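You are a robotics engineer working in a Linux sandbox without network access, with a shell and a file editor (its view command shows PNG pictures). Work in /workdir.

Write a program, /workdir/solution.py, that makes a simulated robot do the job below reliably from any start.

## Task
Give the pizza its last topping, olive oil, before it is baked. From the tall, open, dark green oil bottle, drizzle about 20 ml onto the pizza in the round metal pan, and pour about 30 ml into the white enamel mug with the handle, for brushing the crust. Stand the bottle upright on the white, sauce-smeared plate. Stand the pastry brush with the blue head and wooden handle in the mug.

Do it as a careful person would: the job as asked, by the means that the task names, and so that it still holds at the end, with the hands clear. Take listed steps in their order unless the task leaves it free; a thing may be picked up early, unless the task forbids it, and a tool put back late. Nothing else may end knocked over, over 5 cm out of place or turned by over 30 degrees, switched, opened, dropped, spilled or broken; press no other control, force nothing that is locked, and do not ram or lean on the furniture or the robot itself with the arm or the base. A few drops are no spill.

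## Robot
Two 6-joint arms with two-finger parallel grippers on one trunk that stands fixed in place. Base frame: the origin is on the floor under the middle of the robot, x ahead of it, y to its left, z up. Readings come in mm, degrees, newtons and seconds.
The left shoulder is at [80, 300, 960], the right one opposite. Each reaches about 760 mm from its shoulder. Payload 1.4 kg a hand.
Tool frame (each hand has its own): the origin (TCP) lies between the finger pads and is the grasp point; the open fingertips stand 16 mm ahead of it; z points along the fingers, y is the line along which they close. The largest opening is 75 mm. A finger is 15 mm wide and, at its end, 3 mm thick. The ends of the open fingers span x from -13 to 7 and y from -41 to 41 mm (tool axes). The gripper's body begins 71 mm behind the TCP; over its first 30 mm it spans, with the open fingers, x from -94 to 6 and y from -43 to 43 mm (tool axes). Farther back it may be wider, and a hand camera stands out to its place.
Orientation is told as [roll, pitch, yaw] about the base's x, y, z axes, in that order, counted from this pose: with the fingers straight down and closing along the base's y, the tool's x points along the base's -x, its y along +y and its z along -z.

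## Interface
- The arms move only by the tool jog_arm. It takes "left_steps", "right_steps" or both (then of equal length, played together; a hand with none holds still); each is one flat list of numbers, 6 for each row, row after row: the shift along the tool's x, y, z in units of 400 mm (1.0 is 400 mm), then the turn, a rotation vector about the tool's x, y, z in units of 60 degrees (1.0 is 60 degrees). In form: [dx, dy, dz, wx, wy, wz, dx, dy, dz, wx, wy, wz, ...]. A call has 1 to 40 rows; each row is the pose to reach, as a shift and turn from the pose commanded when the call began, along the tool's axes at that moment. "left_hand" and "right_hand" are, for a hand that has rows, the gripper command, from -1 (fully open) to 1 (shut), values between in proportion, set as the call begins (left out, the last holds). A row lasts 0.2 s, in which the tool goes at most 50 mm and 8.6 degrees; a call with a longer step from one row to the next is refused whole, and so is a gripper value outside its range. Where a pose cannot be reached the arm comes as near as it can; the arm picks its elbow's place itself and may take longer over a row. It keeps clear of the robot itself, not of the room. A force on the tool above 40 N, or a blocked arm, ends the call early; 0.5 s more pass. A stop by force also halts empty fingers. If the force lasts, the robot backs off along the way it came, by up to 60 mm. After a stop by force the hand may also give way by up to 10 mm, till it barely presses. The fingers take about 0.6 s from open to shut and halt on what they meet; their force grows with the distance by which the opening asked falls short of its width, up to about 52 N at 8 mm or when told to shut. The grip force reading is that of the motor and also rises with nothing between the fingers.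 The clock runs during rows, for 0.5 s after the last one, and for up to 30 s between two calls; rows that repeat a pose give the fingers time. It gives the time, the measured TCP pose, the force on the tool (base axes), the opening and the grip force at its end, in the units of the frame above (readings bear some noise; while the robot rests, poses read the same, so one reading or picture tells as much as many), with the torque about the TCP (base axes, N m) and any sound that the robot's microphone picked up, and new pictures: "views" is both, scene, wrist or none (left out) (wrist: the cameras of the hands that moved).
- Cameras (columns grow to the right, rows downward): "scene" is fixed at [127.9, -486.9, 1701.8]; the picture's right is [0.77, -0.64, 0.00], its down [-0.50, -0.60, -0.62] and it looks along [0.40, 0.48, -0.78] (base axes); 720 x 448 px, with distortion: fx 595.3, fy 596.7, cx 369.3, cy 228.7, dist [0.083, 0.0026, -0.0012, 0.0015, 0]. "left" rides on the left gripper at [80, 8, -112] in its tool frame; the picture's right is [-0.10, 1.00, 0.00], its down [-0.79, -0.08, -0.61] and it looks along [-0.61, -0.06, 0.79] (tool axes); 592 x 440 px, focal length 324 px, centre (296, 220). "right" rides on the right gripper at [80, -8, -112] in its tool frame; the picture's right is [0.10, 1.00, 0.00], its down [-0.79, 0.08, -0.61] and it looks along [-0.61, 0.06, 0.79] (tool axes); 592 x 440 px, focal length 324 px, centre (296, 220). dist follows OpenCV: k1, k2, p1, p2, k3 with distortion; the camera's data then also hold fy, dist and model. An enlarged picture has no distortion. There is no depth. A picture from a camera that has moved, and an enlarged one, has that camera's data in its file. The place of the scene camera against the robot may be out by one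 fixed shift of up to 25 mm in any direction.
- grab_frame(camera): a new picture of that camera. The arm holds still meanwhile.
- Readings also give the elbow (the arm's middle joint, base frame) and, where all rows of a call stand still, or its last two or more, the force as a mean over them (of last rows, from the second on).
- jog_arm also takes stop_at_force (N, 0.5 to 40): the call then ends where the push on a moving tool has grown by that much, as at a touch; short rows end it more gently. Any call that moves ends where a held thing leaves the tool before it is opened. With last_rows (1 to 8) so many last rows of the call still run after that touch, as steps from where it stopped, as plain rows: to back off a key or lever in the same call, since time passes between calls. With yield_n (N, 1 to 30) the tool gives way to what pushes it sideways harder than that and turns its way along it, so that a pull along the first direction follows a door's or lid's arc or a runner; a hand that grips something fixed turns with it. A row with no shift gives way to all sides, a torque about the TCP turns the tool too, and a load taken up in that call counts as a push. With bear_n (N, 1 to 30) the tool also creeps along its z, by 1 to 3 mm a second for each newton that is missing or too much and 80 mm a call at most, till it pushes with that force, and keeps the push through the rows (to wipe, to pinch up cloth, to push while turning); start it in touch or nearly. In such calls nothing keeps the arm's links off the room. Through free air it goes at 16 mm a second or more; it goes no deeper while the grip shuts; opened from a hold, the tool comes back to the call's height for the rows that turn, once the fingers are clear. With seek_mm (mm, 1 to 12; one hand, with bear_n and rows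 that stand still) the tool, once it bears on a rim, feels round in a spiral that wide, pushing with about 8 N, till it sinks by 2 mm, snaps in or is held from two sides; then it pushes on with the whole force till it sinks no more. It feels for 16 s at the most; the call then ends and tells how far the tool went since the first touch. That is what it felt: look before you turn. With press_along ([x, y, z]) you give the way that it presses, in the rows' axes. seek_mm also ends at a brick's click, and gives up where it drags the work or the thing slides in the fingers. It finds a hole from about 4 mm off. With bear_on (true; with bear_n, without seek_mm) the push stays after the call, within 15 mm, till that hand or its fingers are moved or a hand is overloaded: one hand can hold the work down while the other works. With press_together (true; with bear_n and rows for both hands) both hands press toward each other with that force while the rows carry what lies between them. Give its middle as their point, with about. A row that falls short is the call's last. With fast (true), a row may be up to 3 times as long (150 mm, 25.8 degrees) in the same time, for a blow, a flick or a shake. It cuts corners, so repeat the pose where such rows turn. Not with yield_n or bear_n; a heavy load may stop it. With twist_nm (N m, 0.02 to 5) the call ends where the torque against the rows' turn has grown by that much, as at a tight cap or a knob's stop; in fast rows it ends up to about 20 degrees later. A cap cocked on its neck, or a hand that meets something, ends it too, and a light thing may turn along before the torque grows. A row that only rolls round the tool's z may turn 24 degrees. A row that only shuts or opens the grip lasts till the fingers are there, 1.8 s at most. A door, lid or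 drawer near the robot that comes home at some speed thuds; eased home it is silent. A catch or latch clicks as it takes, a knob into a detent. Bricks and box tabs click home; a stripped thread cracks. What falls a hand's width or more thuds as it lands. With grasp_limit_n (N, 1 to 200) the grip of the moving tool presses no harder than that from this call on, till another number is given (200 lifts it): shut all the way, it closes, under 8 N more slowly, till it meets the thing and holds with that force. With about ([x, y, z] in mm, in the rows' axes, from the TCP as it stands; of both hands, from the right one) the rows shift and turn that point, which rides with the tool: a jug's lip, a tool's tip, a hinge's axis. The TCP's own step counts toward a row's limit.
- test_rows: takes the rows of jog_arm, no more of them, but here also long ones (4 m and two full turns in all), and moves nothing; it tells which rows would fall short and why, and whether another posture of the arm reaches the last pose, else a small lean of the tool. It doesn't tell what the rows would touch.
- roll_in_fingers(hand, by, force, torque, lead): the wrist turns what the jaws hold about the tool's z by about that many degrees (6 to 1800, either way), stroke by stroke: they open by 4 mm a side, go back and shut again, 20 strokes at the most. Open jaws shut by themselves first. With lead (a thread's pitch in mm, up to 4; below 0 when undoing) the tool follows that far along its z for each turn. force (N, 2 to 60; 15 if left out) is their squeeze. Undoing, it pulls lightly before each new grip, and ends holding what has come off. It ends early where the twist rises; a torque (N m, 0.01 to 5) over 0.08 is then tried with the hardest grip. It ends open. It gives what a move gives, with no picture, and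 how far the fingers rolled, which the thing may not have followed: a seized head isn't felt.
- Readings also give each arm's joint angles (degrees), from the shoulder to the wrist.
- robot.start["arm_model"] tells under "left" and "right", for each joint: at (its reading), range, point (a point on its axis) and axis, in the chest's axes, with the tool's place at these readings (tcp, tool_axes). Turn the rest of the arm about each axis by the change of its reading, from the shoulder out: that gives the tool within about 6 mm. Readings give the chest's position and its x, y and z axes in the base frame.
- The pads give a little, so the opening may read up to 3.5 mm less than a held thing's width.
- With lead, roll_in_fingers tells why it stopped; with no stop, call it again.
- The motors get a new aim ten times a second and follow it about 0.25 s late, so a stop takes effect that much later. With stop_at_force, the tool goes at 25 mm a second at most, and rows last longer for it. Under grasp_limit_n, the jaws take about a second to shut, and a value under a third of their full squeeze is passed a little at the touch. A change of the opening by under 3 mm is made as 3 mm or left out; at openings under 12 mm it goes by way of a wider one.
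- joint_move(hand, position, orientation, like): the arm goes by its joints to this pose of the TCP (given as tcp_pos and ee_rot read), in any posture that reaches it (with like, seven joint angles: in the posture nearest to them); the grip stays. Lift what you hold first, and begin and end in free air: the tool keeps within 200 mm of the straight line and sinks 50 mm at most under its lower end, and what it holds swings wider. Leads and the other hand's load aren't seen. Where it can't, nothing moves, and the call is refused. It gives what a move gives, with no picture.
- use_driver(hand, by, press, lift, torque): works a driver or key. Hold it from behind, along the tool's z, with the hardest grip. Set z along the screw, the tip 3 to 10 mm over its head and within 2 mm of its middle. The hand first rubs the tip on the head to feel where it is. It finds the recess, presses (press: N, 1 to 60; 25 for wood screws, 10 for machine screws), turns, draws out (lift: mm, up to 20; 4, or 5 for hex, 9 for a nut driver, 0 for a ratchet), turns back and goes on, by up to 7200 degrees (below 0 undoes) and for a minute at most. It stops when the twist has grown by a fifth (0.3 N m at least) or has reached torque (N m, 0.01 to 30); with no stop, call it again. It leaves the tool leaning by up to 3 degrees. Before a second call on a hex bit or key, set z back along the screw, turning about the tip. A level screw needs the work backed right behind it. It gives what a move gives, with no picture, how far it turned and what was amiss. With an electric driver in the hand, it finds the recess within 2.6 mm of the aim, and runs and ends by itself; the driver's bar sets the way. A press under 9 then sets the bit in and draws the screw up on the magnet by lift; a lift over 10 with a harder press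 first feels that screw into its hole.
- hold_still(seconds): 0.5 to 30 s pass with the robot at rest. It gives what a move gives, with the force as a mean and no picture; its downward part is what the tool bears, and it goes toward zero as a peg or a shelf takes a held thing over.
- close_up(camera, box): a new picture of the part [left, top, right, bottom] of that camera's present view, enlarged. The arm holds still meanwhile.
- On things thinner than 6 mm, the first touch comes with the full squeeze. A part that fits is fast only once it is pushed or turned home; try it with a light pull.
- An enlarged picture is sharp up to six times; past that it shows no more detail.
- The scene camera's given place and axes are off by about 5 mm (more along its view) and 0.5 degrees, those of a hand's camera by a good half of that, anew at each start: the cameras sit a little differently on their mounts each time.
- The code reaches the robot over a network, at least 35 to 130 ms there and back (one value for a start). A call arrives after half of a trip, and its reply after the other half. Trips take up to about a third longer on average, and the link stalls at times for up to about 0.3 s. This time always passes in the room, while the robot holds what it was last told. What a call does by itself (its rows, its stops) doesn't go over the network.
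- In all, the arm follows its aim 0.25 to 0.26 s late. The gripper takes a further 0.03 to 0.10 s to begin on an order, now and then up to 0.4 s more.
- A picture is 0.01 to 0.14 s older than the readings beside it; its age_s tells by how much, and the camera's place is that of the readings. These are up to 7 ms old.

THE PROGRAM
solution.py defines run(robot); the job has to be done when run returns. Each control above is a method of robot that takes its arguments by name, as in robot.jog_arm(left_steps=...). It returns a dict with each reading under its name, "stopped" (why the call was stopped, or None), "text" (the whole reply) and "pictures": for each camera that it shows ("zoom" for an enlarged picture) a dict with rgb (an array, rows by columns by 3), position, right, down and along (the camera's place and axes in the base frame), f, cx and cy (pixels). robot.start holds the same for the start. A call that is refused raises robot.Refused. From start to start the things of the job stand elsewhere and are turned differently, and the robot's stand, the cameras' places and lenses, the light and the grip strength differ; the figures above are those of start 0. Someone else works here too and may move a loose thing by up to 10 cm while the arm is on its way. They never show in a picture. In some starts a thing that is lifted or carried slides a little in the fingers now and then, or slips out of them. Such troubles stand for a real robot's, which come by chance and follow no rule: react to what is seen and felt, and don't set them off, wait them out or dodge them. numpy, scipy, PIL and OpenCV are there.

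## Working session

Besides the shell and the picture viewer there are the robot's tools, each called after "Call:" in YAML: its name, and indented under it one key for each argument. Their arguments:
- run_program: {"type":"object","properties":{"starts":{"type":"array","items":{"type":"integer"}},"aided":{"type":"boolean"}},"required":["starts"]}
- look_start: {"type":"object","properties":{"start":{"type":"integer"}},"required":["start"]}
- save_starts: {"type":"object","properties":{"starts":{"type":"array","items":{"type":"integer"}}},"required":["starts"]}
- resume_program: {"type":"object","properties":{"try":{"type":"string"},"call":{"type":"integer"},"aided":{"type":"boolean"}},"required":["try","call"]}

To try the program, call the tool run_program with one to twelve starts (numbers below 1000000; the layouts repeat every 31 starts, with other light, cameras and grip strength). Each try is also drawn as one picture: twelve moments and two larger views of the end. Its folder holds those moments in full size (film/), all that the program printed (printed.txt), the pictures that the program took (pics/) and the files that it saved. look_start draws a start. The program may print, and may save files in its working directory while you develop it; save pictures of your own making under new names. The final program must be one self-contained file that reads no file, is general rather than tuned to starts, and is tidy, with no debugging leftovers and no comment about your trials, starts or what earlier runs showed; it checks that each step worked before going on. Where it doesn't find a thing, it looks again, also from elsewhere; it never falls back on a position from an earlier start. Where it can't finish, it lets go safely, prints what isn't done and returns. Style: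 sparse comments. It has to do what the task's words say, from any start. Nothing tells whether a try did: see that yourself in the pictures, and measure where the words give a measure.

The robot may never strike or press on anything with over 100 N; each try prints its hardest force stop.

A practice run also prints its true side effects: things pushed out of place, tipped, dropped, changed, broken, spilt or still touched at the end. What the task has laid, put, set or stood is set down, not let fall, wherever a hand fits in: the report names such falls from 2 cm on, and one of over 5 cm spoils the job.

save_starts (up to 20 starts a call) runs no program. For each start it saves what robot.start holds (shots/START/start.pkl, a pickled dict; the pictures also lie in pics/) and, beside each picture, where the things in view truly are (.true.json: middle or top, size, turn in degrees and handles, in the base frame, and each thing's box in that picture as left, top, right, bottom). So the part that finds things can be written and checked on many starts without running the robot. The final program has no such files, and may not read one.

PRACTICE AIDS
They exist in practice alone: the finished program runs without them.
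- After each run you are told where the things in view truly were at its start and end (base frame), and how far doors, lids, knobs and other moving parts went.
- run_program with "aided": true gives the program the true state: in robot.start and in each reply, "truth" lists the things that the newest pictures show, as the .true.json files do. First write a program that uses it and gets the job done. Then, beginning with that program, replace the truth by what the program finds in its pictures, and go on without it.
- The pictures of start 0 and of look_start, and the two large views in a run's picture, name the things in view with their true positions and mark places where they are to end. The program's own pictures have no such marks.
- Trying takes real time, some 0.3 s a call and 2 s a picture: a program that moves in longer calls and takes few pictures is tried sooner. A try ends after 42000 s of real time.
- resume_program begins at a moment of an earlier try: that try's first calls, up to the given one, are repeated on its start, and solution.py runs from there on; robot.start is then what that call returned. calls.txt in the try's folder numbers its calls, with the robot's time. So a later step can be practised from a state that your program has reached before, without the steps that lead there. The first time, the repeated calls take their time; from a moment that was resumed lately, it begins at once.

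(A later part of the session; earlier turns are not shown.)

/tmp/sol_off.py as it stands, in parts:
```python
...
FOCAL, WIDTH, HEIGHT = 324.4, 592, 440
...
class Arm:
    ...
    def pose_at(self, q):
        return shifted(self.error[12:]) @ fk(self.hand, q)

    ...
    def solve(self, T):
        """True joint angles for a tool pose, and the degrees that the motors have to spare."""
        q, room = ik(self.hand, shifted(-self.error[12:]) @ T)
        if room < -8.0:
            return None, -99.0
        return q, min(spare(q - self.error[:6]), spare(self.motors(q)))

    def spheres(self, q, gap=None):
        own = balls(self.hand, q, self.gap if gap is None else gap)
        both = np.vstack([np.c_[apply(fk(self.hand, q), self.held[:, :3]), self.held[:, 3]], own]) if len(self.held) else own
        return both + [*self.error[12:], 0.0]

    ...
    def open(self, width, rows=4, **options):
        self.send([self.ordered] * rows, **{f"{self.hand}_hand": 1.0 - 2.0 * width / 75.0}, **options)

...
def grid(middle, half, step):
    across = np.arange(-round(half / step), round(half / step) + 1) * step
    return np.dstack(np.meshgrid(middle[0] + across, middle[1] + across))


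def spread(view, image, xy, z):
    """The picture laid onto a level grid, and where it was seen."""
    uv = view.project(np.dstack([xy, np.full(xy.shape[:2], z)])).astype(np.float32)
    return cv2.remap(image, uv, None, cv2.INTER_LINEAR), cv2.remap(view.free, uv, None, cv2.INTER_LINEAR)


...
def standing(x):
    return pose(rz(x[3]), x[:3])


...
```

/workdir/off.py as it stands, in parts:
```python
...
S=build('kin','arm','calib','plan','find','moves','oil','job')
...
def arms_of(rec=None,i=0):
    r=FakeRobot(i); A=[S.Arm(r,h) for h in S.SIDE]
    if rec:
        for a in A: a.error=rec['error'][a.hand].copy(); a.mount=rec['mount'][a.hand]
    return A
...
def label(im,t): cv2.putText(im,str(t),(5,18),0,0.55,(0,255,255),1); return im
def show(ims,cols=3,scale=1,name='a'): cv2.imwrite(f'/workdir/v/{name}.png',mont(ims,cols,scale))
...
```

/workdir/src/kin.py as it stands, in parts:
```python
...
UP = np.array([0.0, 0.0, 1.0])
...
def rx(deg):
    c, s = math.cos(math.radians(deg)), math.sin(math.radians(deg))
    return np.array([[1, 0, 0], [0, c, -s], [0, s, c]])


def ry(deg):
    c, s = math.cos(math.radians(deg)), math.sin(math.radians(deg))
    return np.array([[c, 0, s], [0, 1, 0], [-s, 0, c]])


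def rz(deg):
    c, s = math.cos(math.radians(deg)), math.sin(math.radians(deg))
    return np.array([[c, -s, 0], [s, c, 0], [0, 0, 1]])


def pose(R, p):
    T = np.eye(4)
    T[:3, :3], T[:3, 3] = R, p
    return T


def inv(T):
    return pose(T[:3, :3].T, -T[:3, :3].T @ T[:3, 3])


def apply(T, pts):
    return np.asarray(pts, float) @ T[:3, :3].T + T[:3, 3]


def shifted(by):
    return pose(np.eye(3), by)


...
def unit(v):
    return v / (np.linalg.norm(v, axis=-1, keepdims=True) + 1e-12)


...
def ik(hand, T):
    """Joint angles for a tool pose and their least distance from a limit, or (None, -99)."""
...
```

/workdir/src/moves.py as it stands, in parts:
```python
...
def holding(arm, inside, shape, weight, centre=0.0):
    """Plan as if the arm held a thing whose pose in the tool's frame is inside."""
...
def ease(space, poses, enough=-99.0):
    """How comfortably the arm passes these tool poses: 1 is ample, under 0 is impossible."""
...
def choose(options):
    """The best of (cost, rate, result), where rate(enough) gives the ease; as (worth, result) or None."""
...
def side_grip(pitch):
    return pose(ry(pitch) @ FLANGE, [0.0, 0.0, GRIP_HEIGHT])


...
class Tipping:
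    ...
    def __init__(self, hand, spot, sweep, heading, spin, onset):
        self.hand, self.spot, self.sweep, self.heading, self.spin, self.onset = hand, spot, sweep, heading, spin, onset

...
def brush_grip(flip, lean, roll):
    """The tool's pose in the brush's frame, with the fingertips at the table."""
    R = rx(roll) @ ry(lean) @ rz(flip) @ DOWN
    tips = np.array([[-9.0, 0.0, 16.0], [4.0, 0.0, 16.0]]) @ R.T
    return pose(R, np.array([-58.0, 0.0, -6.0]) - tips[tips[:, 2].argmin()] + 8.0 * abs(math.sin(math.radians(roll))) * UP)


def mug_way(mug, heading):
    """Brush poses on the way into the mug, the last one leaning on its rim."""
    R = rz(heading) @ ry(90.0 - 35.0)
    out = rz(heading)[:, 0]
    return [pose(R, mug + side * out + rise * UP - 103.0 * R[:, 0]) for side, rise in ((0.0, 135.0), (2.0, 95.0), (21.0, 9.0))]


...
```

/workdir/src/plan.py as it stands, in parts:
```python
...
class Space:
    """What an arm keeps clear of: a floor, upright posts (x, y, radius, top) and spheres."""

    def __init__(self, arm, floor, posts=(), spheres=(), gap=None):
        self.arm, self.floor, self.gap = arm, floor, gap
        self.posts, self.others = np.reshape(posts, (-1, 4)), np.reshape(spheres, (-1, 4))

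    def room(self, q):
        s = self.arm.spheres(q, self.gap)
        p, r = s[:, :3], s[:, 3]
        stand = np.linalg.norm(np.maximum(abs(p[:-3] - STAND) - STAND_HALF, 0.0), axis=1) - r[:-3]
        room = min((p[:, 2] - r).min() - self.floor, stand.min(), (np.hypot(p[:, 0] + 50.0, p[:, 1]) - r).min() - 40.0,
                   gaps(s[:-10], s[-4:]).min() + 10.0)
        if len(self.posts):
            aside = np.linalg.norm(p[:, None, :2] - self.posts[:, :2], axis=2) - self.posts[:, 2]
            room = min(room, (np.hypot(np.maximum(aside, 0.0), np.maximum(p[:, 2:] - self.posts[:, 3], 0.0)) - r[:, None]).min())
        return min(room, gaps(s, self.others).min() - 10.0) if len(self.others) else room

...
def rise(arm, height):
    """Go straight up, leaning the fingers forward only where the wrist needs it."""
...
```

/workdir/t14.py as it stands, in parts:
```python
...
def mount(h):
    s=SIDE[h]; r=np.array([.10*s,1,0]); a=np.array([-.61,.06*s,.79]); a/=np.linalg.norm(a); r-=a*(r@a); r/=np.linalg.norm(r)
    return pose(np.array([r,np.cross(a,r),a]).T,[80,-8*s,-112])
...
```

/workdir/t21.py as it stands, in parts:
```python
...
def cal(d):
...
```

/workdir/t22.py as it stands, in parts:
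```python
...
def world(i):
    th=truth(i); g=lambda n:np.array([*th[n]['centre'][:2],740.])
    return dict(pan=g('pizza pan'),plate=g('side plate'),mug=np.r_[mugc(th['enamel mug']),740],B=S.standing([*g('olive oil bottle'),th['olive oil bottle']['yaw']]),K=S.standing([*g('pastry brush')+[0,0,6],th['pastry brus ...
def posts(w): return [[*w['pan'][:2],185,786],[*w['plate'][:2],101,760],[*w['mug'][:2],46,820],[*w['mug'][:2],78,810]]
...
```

```bash
cd /workdir; python - <<'E'
s=open('src/moves.py').read()
a=s.index('def mug_way')
s=s[:a]+'''def mug_way(mug, heading, lean):
    """Brush poses on the way into the mug, the last one leaning on its rim."""
    R, out = rz(heading) @ ry(90.0 - lean), rz(heading)[:, 0]
    last = 76.0 * math.tan(math.radians(lean)) - 32.0
    return [pose(R, mug + side * out + rise * UP - 103.0 * R[:, 0]) for side, rise in ((0.0, 135.0), (0.3 * last, 80.0), (last, 8.0))]


def mug_options(space, mug, inside):
    for heading, lean in itertools.product(range(0, 360, 10), (24.0, 30.0, 36.0)):
        poses = [K @ inv(inside) for K in mug_way(mug, heading, lean)]
        poses.append(shifted(25.0 * UP) @ poses[-1] @ shifted([0.0, 0.0, -60.0]))
        yield (lean - 24.0) / 40.0, functools.partial(ease, space, poses), (poses, heading, lean)


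def viewpoints(space, target, rise, far, headings=None, hidden=(), seed=0):
    """Joint angles from which the camera sees the target past the hidden spheres, best first.

    rise, far and headings, each as (wished, tolerance), tell where the camera lies from the target."""
    arm, random, count = space.arm, np.random.default_rng(seed), 6000
    spans = [random.normal(0.0, 1.3, count).clip(-3.0, 3.0) for _ in range(3)]
    up, reach = np.radians(rise[0] + rise[1] * spans[0]), far[0] + far[1] * spans[1]
    round_ = np.radians(random.choice(headings[0], count) + headings[1] * spans[2] if headings else random.uniform(0.0, 360.0, count))
    ways = np.c_[np.cos(up) * np.cos(round_), np.cos(up) * np.sin(round_), np.sin(up)]
    pixels = np.c_[random.uniform(-110.0, 110.0, count), random.uniform(85.0, 115.0, count) - HEIGHT / 2, np.full(count, FOCAL)]
    hidden = np.reshape(hidden, (-1, 4))
    along = np.clip(ways @ (hidden[:, :3] - target).T, 0.0, reach[:, None])
    clear = np.linalg.norm(target + along[..., None] * ways[:, None] - hidden[:, :3], axis=2) > hidden[:, 3]
    frame = lambda ahead, top: np.array([ahead, unit(np.cross(top, ahead)), np.cross(ahead, unit(np.cross(top, ahead)))]).T
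    for k in np.argsort(spans[0] ** 2 + spans[1] ** 2 + spans[2] ** 2 * bool(headings) + (pixels[:, 0] / 150.0) ** 2):
        if not clear[k].all():
            continue
        seen = frame(arm.mount[:3, :3] @ unit(pixels[k]), np.array([-1.0, 0.0, 0.0]))
        for roll in (0.0, -30.0, 30.0, -60.0, 60.0, -90.0, 90.0):
            R = frame(-ways[k], UP) @ rx(roll) @ seen.T
            T = pose(R, target + reach[k] * ways[k] - R @ arm.mount[:3, 3])
            if ik(arm.hand, T)[1] > -3.0:
                q, room = arm.solve(T)
                if room > 3.0 and abs(q[4] - 90.0) < 72.0 and space.room(q) > 28.0:
                    yield q
                    break
'''
open('src/moves.py','w').write(s)
p=open('src/plan.py').read()
p=p.replace('''    def __init__(self, arm, floor, posts=(), spheres=(), gap=None):
        self.arm, self.floor, self.gap = arm, floor, gap''','''    def __init__(self, arm, floor, posts=(), spheres=(), gap=None):
        """With a gap, the fingers are that far open and may reach down through the floor."""
        self.arm, self.floor, self.gap = arm, floor, gap''')
p=p.replace('room = min((p[:, 2] - r).min() - self.floor,','room = min((p[:, 2] - r)[6 if self.gap else 0:].min() - self.floor,')
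open('src/plan.py','w').write(p)
E
cat > t24.py <<'E'
from t22 import *
import itertools,functools
A=arms_of()
# gauge station search
for x,y,h in itertools.product((430,480,530),(-120,-60,0),(50,65,80)):
    o=[]
    for pitch in (12,20):
        grip=S.side_grip(pitch); B=S.standing([x,y,850,h]); a=A[1]; e=A[0]
        with S.holding(a,S.inv(grip),S.BOTTLE_BALLS,8.5,110):
            q,room=a.solve(B@grip)
            if room<0: o.append('--'); continue
            sp=S.Space(e,820,(),a.spheres(q)); tg=S.apply(B,[0,0,150])
            v=next(S.viewpoints(sp,tg,(25,3),(260,25),([h+45],6)),None)
            if v is None: o.append(f'room {room:.0f} none'); continue
            d=(e.pose_at(v)@e.mount)[:3,3]-tg
            o.append(f"room {room:3.0f} q5 {q[4]:.0f} eye az {np.degrees(np.arctan2(d[1],d[0]))-h:.0f} el {np.degrees(np.arcsin(d[2]/np.linalg.norm(d))):.0f} d {np.linalg.norm(d):.0f} q {v.round()}")
    print(x,y,h,*o,sep=' | ')
E
python t24.py
cat > t25.py <<'E'
from t22 import *
import itertools,functools
A=arms_of()
for i in range(31):
    w=world(i); t=time.time(); o=[]
    P=posts(w)+[[*w['plate'][:2],50,1040]]
    for a in A[:1]:
      for flip,lean in itertools.product((0,180),(-25,0,25)):
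        g=S.brush_grip(flip,lean,0); T=w['K']@g
        e=S.ease(S.Space(a,740+38,P,gap=44),[S.shifted(70*S.UP)@T,T])
        m=S.choose(S.mug_options(S.Space(a,740+38,P),w['mug'],S.inv(g)))
        o.append(f"{e:5.2f}/{m[0] if m else -1:5.2f}/{m[1][2] if m else 0:2.0f}")
    print(i,*o,'t%.0f'%(time.time()-t),sep=' | ')
E
python t25.py
```

```text
430 | -120 | 50 | room  30 q5 54 eye az 45 el 25 d 264 q [ 34.  26.  54.  63.  59. -38.] | room  38 q5 57 eye az 45 el 25 d 264 q [ 34.  26.  54.  63.  59. -38.]
430 | -120 | 65 | room  27 q5 35 eye az 45 el 25 d 264 q [ 40.  15.  70.  50.  73. -21.] | room  31 q5 39 eye az 45 el 25 d 264 q [ 40.  15.  70.  50.  73. -21.]
430 | -120 | 80 | room   9 q5 19 eye az 45 el 25 d 264 q [48. 11. 76. 46. 89. -5.] | room  16 q5 26 eye az 45 el 25 d 264 q [48. 11. 76. 46. 89. -5.]
430 | -60 | 50 | room  34 q5 65 eye az 45 el 25 d 264 q [ 27.  19.  64.  64.  55. -45.] | room  41 q5 67 eye az 45 el 25 d 264 q [ 27.  19.  64.  64.  55. -45.]
430 | -60 | 65 | room  37 q5 45 eye az 45 el 25 d 264 q [ 32.   7.  79.  51.  68. -27.] | room  40 q5 48 eye az 45 el 25 d 264 q [ 32.   7.  79.  51.  68. -27.]
430 | -60 | 80 | room  19 q5 27 eye az 45 el 25 d 264 q [ 40.   2.  86.  45.  84. -10.] | room  23 q5 33 eye az 45 el 25 d 264 q [ 40.   2.  86.  45.  84. -10.]
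430 | 0 | 50 | room  40 q5 74 eye az 45 el 25 d 264 q [ 18.  15.  68.  70.  50. -55.] | room  48 q5 75 eye az 45 el 25 d 264 q [ 18.  15.  68.  70.  50. -55.]
430 | 0 | 65 | room  45 q5 54 eye az 45 el 25 d 264 q [ 23.   2.  85.  54.  62. -34.] | room  49 q5 56 eye az 45 el 25 d 264 q [ 23.   2.  85.  54.  62. -34.]
430 | 0 | 80 | room  27 q5 35 eye az 45 el 25 d 264 q [ 31.  -5.  93.  47.  77. -16.] | room  31 q5 40 eye az 45 el 25 d 264 q [ 31.  -5.  93.  47.  77. -16.]
480 | -120 | 50 | room  41 q5 52 eye az 45 el 25 d 264 q [ 35.  16.  75.  42.  64. -61.] | room  47 q5 55 eye az 45 el 25 d 264 q [ 35.  16.  75.  42.  64. -61.]
480 | -120 | 65 | room  26 q5 34 eye az 45 el 25 d 264 q [ 36.  26.  55.  56.  70. -24.] | room  30 q5 38 eye az 45 el 25 d 264 q [ 36.  26.  55.  56.  70. -24.]
480 | -120 | 80 | room   9 q5 19 eye az 45 el 25 d 264 q [42. 20. 64. 49. 85. -8.] | room  15 q5 25 eye az 45 el 25 d 264 q [42. 20. 64. 49. 85. -8.]
480 | -60 | 50 | room  44 q5 62 eye az 45 el 25 d 264 q [ 24.  34.  40.  74.  53. -48.] | room  52 q5 64 eye az 45 el 25 d 264 q [ 24.  34.  40.  74.  53. -48.]
480 | -60 | 65 | room  35 q5 42 eye az 45 el 25 d 264 q [ 28.  18.  66.  55.  65. -30.] | room  38 q5 46 eye az 45 el 25 d 264 q [ 28.  18.  66.  55.  65. -30.]
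480 | -60 | 80 | room  17 q5 26 eye az 45 el 25 d 264 q [ 35.  11.  76.  47.  80. -13.] | room  22 q5 31 eye az 45 el 25 d 264 q [ 35.  11.  76.  47.  80. -13.]
480 | 0 | 50 | room  44 q5 70 eye az 45 el 25 d 264 q [ 16.  29.  47.  78.  49. -57.] | room  58 q5 71 eye az 45 el 25 d 264 q [ 16.  29.  47.  78.  49. -57.]
480 | 0 | 65 | room  43 q5 50 eye az 45 el 25 d 264 q [ 20.  13.  72.  58.  60. -37.] | room  46 q5 53 eye az 45 el 25 d 264 q [ 20.  13.  72.  58.  60. -37.]
480 | 0 | 80 | room  25 q5 33 eye az 45 el 25 d 264 q [ 27.   4.  83.  48.  74. -19.] | room  29 q5 37 eye az 45 el 25 d 264 q [ 27.   4.  83.  48.  74. -19.]
530 | -120 | 50 | room  44 q5 51 eye az 45 el 25 d 264 q [ 31.  27.  59.  48.  61. -64.] | room  46 q5 53 eye az 45 el 25 d 264 q [ 31.  27.  59.  48.  61. -64.]
530 | -120 | 65 | room  25 q5 33 eye az 45 el 25 d 264 q [ 38.  20.  70.  38.  78. -49.] | room  29 q5 37 eye az 45 el 25 d 264 q [ 38.  20.  70.  38.  78. -49.]
530 | -120 | 80 | room   8 q5 18 eye az 45 el 25 d 264 q [ 38.  32.  46.  55.  82. -11.] | room  14 q5 25 eye az 45 el 25 d 264 q [ 38.  32.  46.  55.  82. -11.]
530 | -60 | 50 | room  47 q5 59 eye az 45 el 25 d 264 q [ 24.  21.  67.  49.  56. -70.] | room  54 q5 61 eye az 45 el 25 d 264 q [ 24.  21.  67.  49.  56. -70.]
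530 | -60 | 65 | room  33 q5 41 eye az 45 el 25 d 264 q [ 25.  32.  45.  63.  63. -32.] | room  36 q5 44 eye az 45 el 25 d 264 q [ 25.  32.  45.  63.  63. -32.]
530 | -60 | 80 | room  15 q5 24 eye az 45 el 25 d 264 q [ 31.  22.  62.  51.  77. -16.] | room  20 q5 30 eye az 45 el 25 d 264 q [ 31.  22.  62.  51.  77. -16.]
530 | 0 | 50 | room  47 q5 67 eye az 45 el 25 d 264 q [ 16.  17.  72.  53.  51. -78.] | room  61 q5 68 eye az 45 el 25 d 264 q [ 16.  17.  72.  53.  51. -78.]
530 | 0 | 65 | room  41 q5 48 eye az 45 el 25 d 264 q [ 18.  26.  53.  64.  58. -39.] | room  43 q5 51 eye az 45 el 25 d 264 q [ 18.  26.  53.  64.  58. -39.]
530 | 0 | 80 | room  23 q5 31 eye az 45 el 25 d 264 q [ 23.  15.  70.  51.  72. -22.] | room  26 q5 35 eye az 45 el 25 d 264 q [ 23.  15.  70.  51.  72. -22.]
0 | -1.00/ 0.68/24 | -1.00/ 1.00/24 | -1.00/-1.00/ 0 | -1.00/ 1.00/24 | -1.00/ 1.00/24 |  0.98/-1.00/ 0 | t0
1 | -1.00/ 0.80/24 | -1.00/ 1.00/24 | -1.00/-1.00/ 0 | -1.00/ 1.00/24 | -1.00/ 1.00/24 | -1.00/-1.00/ 0 | t0
2 |  0.98/ 0.98/24 |  1.20/ 1.00/24 | -1.00/-1.00/ 0 | -1.00/ 1.00/24 | -1.00/ 1.00/24 | -1.00/-1.00/ 0 | t0
3 |  0.98/ 1.00/24 | -1.00/ 1.00/24 | -1.00/-1.00/ 0 | -1.00/ 1.00/24 | -1.00/ 1.00/24 | -1.00/-1.00/ 0 | t0
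4 | -1.00/ 0.68/24 | -1.00/ 1.00/24 | -1.00/-1.00/ 0 | -1.00/ 1.00/24 | -1.00/ 1.00/24 |  0.98/-1.00/ 0 | t0
5 | -1.00/ 1.00/24 | -1.00/ 1.00/24 | -1.00/-1.00/ 0 | -1.00/ 1.00/24 | -1.00/ 1.00/24 | -1.00/-1.00/ 0 | t0
6 | -1.00/ 0.70/24 | -1.00/ 1.00/24 | -1.00/-1.00/ 0 | -1.00/ 1.00/24 | -1.00/ 1.00/24 | -1.00/-1.00/ 0 | t0
7 | -1.00/ 1.00/24 | -1.00/ 1.00/24 | -1.00/-1.00/ 0 | -1.00/ 1.00/24 | -1.00/ 1.00/24 | -1.00/-1.00/ 0 | t0
8 | -1.00/ 1.00/24 | -1.00/ 1.00/24 | -1.00/-1.00/ 0 | -1.00/ 1.00/24 | -1.00/ 1.00/24 |  0.98/-1.00/ 0 | t0
9 | -1.00/ 1.00/24 | -1.00/ 1.00/24 | -1.00/-1.00/ 0 | -1.00/ 1.00/24 | -1.00/ 1.00/24 |  0.98/-1.00/ 0 | t0
10 | -1.00/ 1.00/24 |  0.58/ 1.00/24 | -1.00/-1.00/ 0 | -1.00/ 1.00/24 | -1.00/ 1.00/24 |  0.98/-1.00/ 0 | t0
11 | -1.00/ 1.00/24 | -1.00/ 1.00/24 | -1.00/-1.00/ 0 | -1.00/ 1.00/24 | -1.00/ 1.00/24 |  0.98/-1.00/ 0 | t0
12 |  0.98/ 0.61/24 |  1.20/ 1.00/24 | -1.00/-1.00/ 0 | -1.00/ 1.00/24 |  1.20/ 1.00/24 |  0.98/-1.00/ 0 | t0
13 |  0.98/-1.00/ 0 |  1.20/-1.00/ 0 | -1.00/-1.00/ 0 | -1.00/-1.00/ 0 | -1.00/ 1.00/24 | -1.00/-1.00/ 0 | t0
14 |  0.98/ 0.82/24 |  0.55/ 1.00/24 | -1.00/-1.00/ 0 | -1.00/ 1.00/24 | -1.00/ 1.00/24 | -1.00/-1.00/ 0 | t0
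15 |  0.66/ 1.00/24 |  1.20/ 1.00/24 | -1.00/-1.00/ 0 | -1.00/ 1.00/24 |  0.90/ 1.00/24 |  0.98/-1.00/ 0 | t0
16 | -1.00/ 1.00/24 | -1.00/ 1.00/24 | -1.00/-1.00/ 0 | -1.00/ 1.00/24 | -1.00/ 1.00/24 | -1.00/-1.00/ 0 | t0
17 | -1.00/ 0.68/24 | -1.00/ 1.00/24 | -1.00/-1.00/ 0 | -1.00/ 1.00/24 | -1.00/ 1.00/24 | -1.00/-1.00/ 0 | t0
18 |  0.68/ 0.74/24 |  1.20/ 1.00/24 | -1.00/-1.00/ 0 | -1.00/ 1.00/24 |  1.20/ 1.00/24 |  0.98/-1.00/ 0 | t0
19 | -1.00/ 1.00/24 | -1.00/ 1.00/24 | -1.00/-1.00/ 0 | -1.00/ 1.00/24 | -1.00/ 1.00/24 | -1.00/-1.00/ 0 | t0
20 |  0.98/ 1.00/24 |  1.20/ 1.00/24 | -1.00/-1.00/ 0 | -1.00/ 1.00/24 | -1.00/ 1.00/24 | -1.00/-1.00/ 0 | t0
21 |  0.98/ 1.00/24 |  1.20/ 1.00/24 | -1.00/-1.00/ 0 | -1.00/ 1.00/24 | -1.00/ 1.00/24 | -1.00/-1.00/ 0 | t0
22 | -1.00/ 0.96/24 |  0.51/ 1.00/24 | -1.00/-1.00/ 0 | -1.00/ 1.00/24 |  1.20/ 1.00/24 |  0.98/-1.00/ 0 | t0
23 | -1.00/ 0.78/24 | -1.00/ 1.00/24 | -1.00/-1.00/ 0 | -1.00/ 1.00/24 | -1.00/ 1.00/24 |  0.98/-1.00/ 0 | t0
24 |  0.98/ 1.00/24 |  1.20/ 1.00/24 | -1.00/-1.00/ 0 | -1.00/ 1.00/24 |  0.91/ 1.00/24 |  0.03/-1.00/ 0 | t0
25 | -1.00/ 1.00/24 | -1.00/ 1.00/24 | -1.00/-1.00/ 0 | -1.00/ 1.00/24 | -1.00/ 1.00/24 |  0.98/-1.00/ 0 | t0
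26 | -1.00/ 1.00/24 | -1.00/ 1.00/24 | -1.00/-1.00/ 0 | -1.00/ 1.00/24 | -1.00/ 1.00/24 | -1.00/-1.00/ 0 | t0
27 |  0.45/ 1.00/24 | -1.00/ 1.00/24 | -1.00/-1.00/ 0 | -1.00/ 1.00/24 | -1.00/ 1.00/24 | -1.00/-1.00/ 0 | t0
28 | -1.00/ 1.00/24 | -1.00/ 1.00/24 | -1.00/-1.00/ 0 | -1.00/ 1.00/24 | -1.00/ 1.00/24 |  0.98/-1.00/ 0 | t0
29 |  0.66/ 0.92/24 |  1.20/ 1.00/24 | -1.00/-1.00/ 0 | -1.00/ 1.00/24 |  1.20/ 1.00/24 |  0.98/-1.00/ 0 | t0
30 |  0.98/ 0.91/24 |  1.20/ 1.00/24 | -1.00/-1.00/ 0 | -1.00/ 1.00/24 | -1.00/ 1.00/24 | -1.00/-1.00/ 0 | t0
```

```bash
cd /workdir; cat > t26.py <<'E'
from t21 import *
def clutter(views,table):
    xy=S.grid((560.,60.),620.,5.); layers=[]
    for view in views:
        log,free=S.spread(view,cv2.GaussianBlur(view.log,(0,0),1.0),xy,table)
        seen=(cv2.erode(free,np.ones((3,3)))>0.99)&(np.linalg.norm(xy-view.T[:2,3],axis=2)<2.5*(view.T[2,3]-table))
        if seen.sum()<500: continue
        bright=seen&(log.min(2)>=np.median(log.min(2)[seen]))
        odd=log-np.median(log[bright],axis=0)
        edges=np.linalg.norm(cv2.morphologyEx(log,cv2.MORPH_GRADIENT,np.ones((3,3))),axis=2)
        layers.append(np.where(seen,np.minimum(1.,edges+np.ptp(odd,axis=2)+0.15*abs(odd.mean(2))),np.nan))
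    m=np.ma.median(np.ma.masked_invalid(layers),axis=0).filled(1.0)
    return m.astype(np.float32)
ims=[]
for d in ('0','1','19','9','24','26'):
    rec,A,V,feet=cal(d); z=np.mean([f[2] for f in feet]); t=time.time()
    m=clutter(V[:18],z); print(time.time()-t)
    ims.append(label(cv2.applyColorMap((m.T[::-1,::-1]*255).astype(np.uint8),cv2.COLORMAP_VIRIDIS).repeat(2,0).repeat(2,1),d))
show(ims,3)
E
python t26.py
```

```text
0.5149202346801758
0.44019389152526855
0.4392666816711426
0.4430243968963623
0.4461488723754883
0.4552433490753174
```

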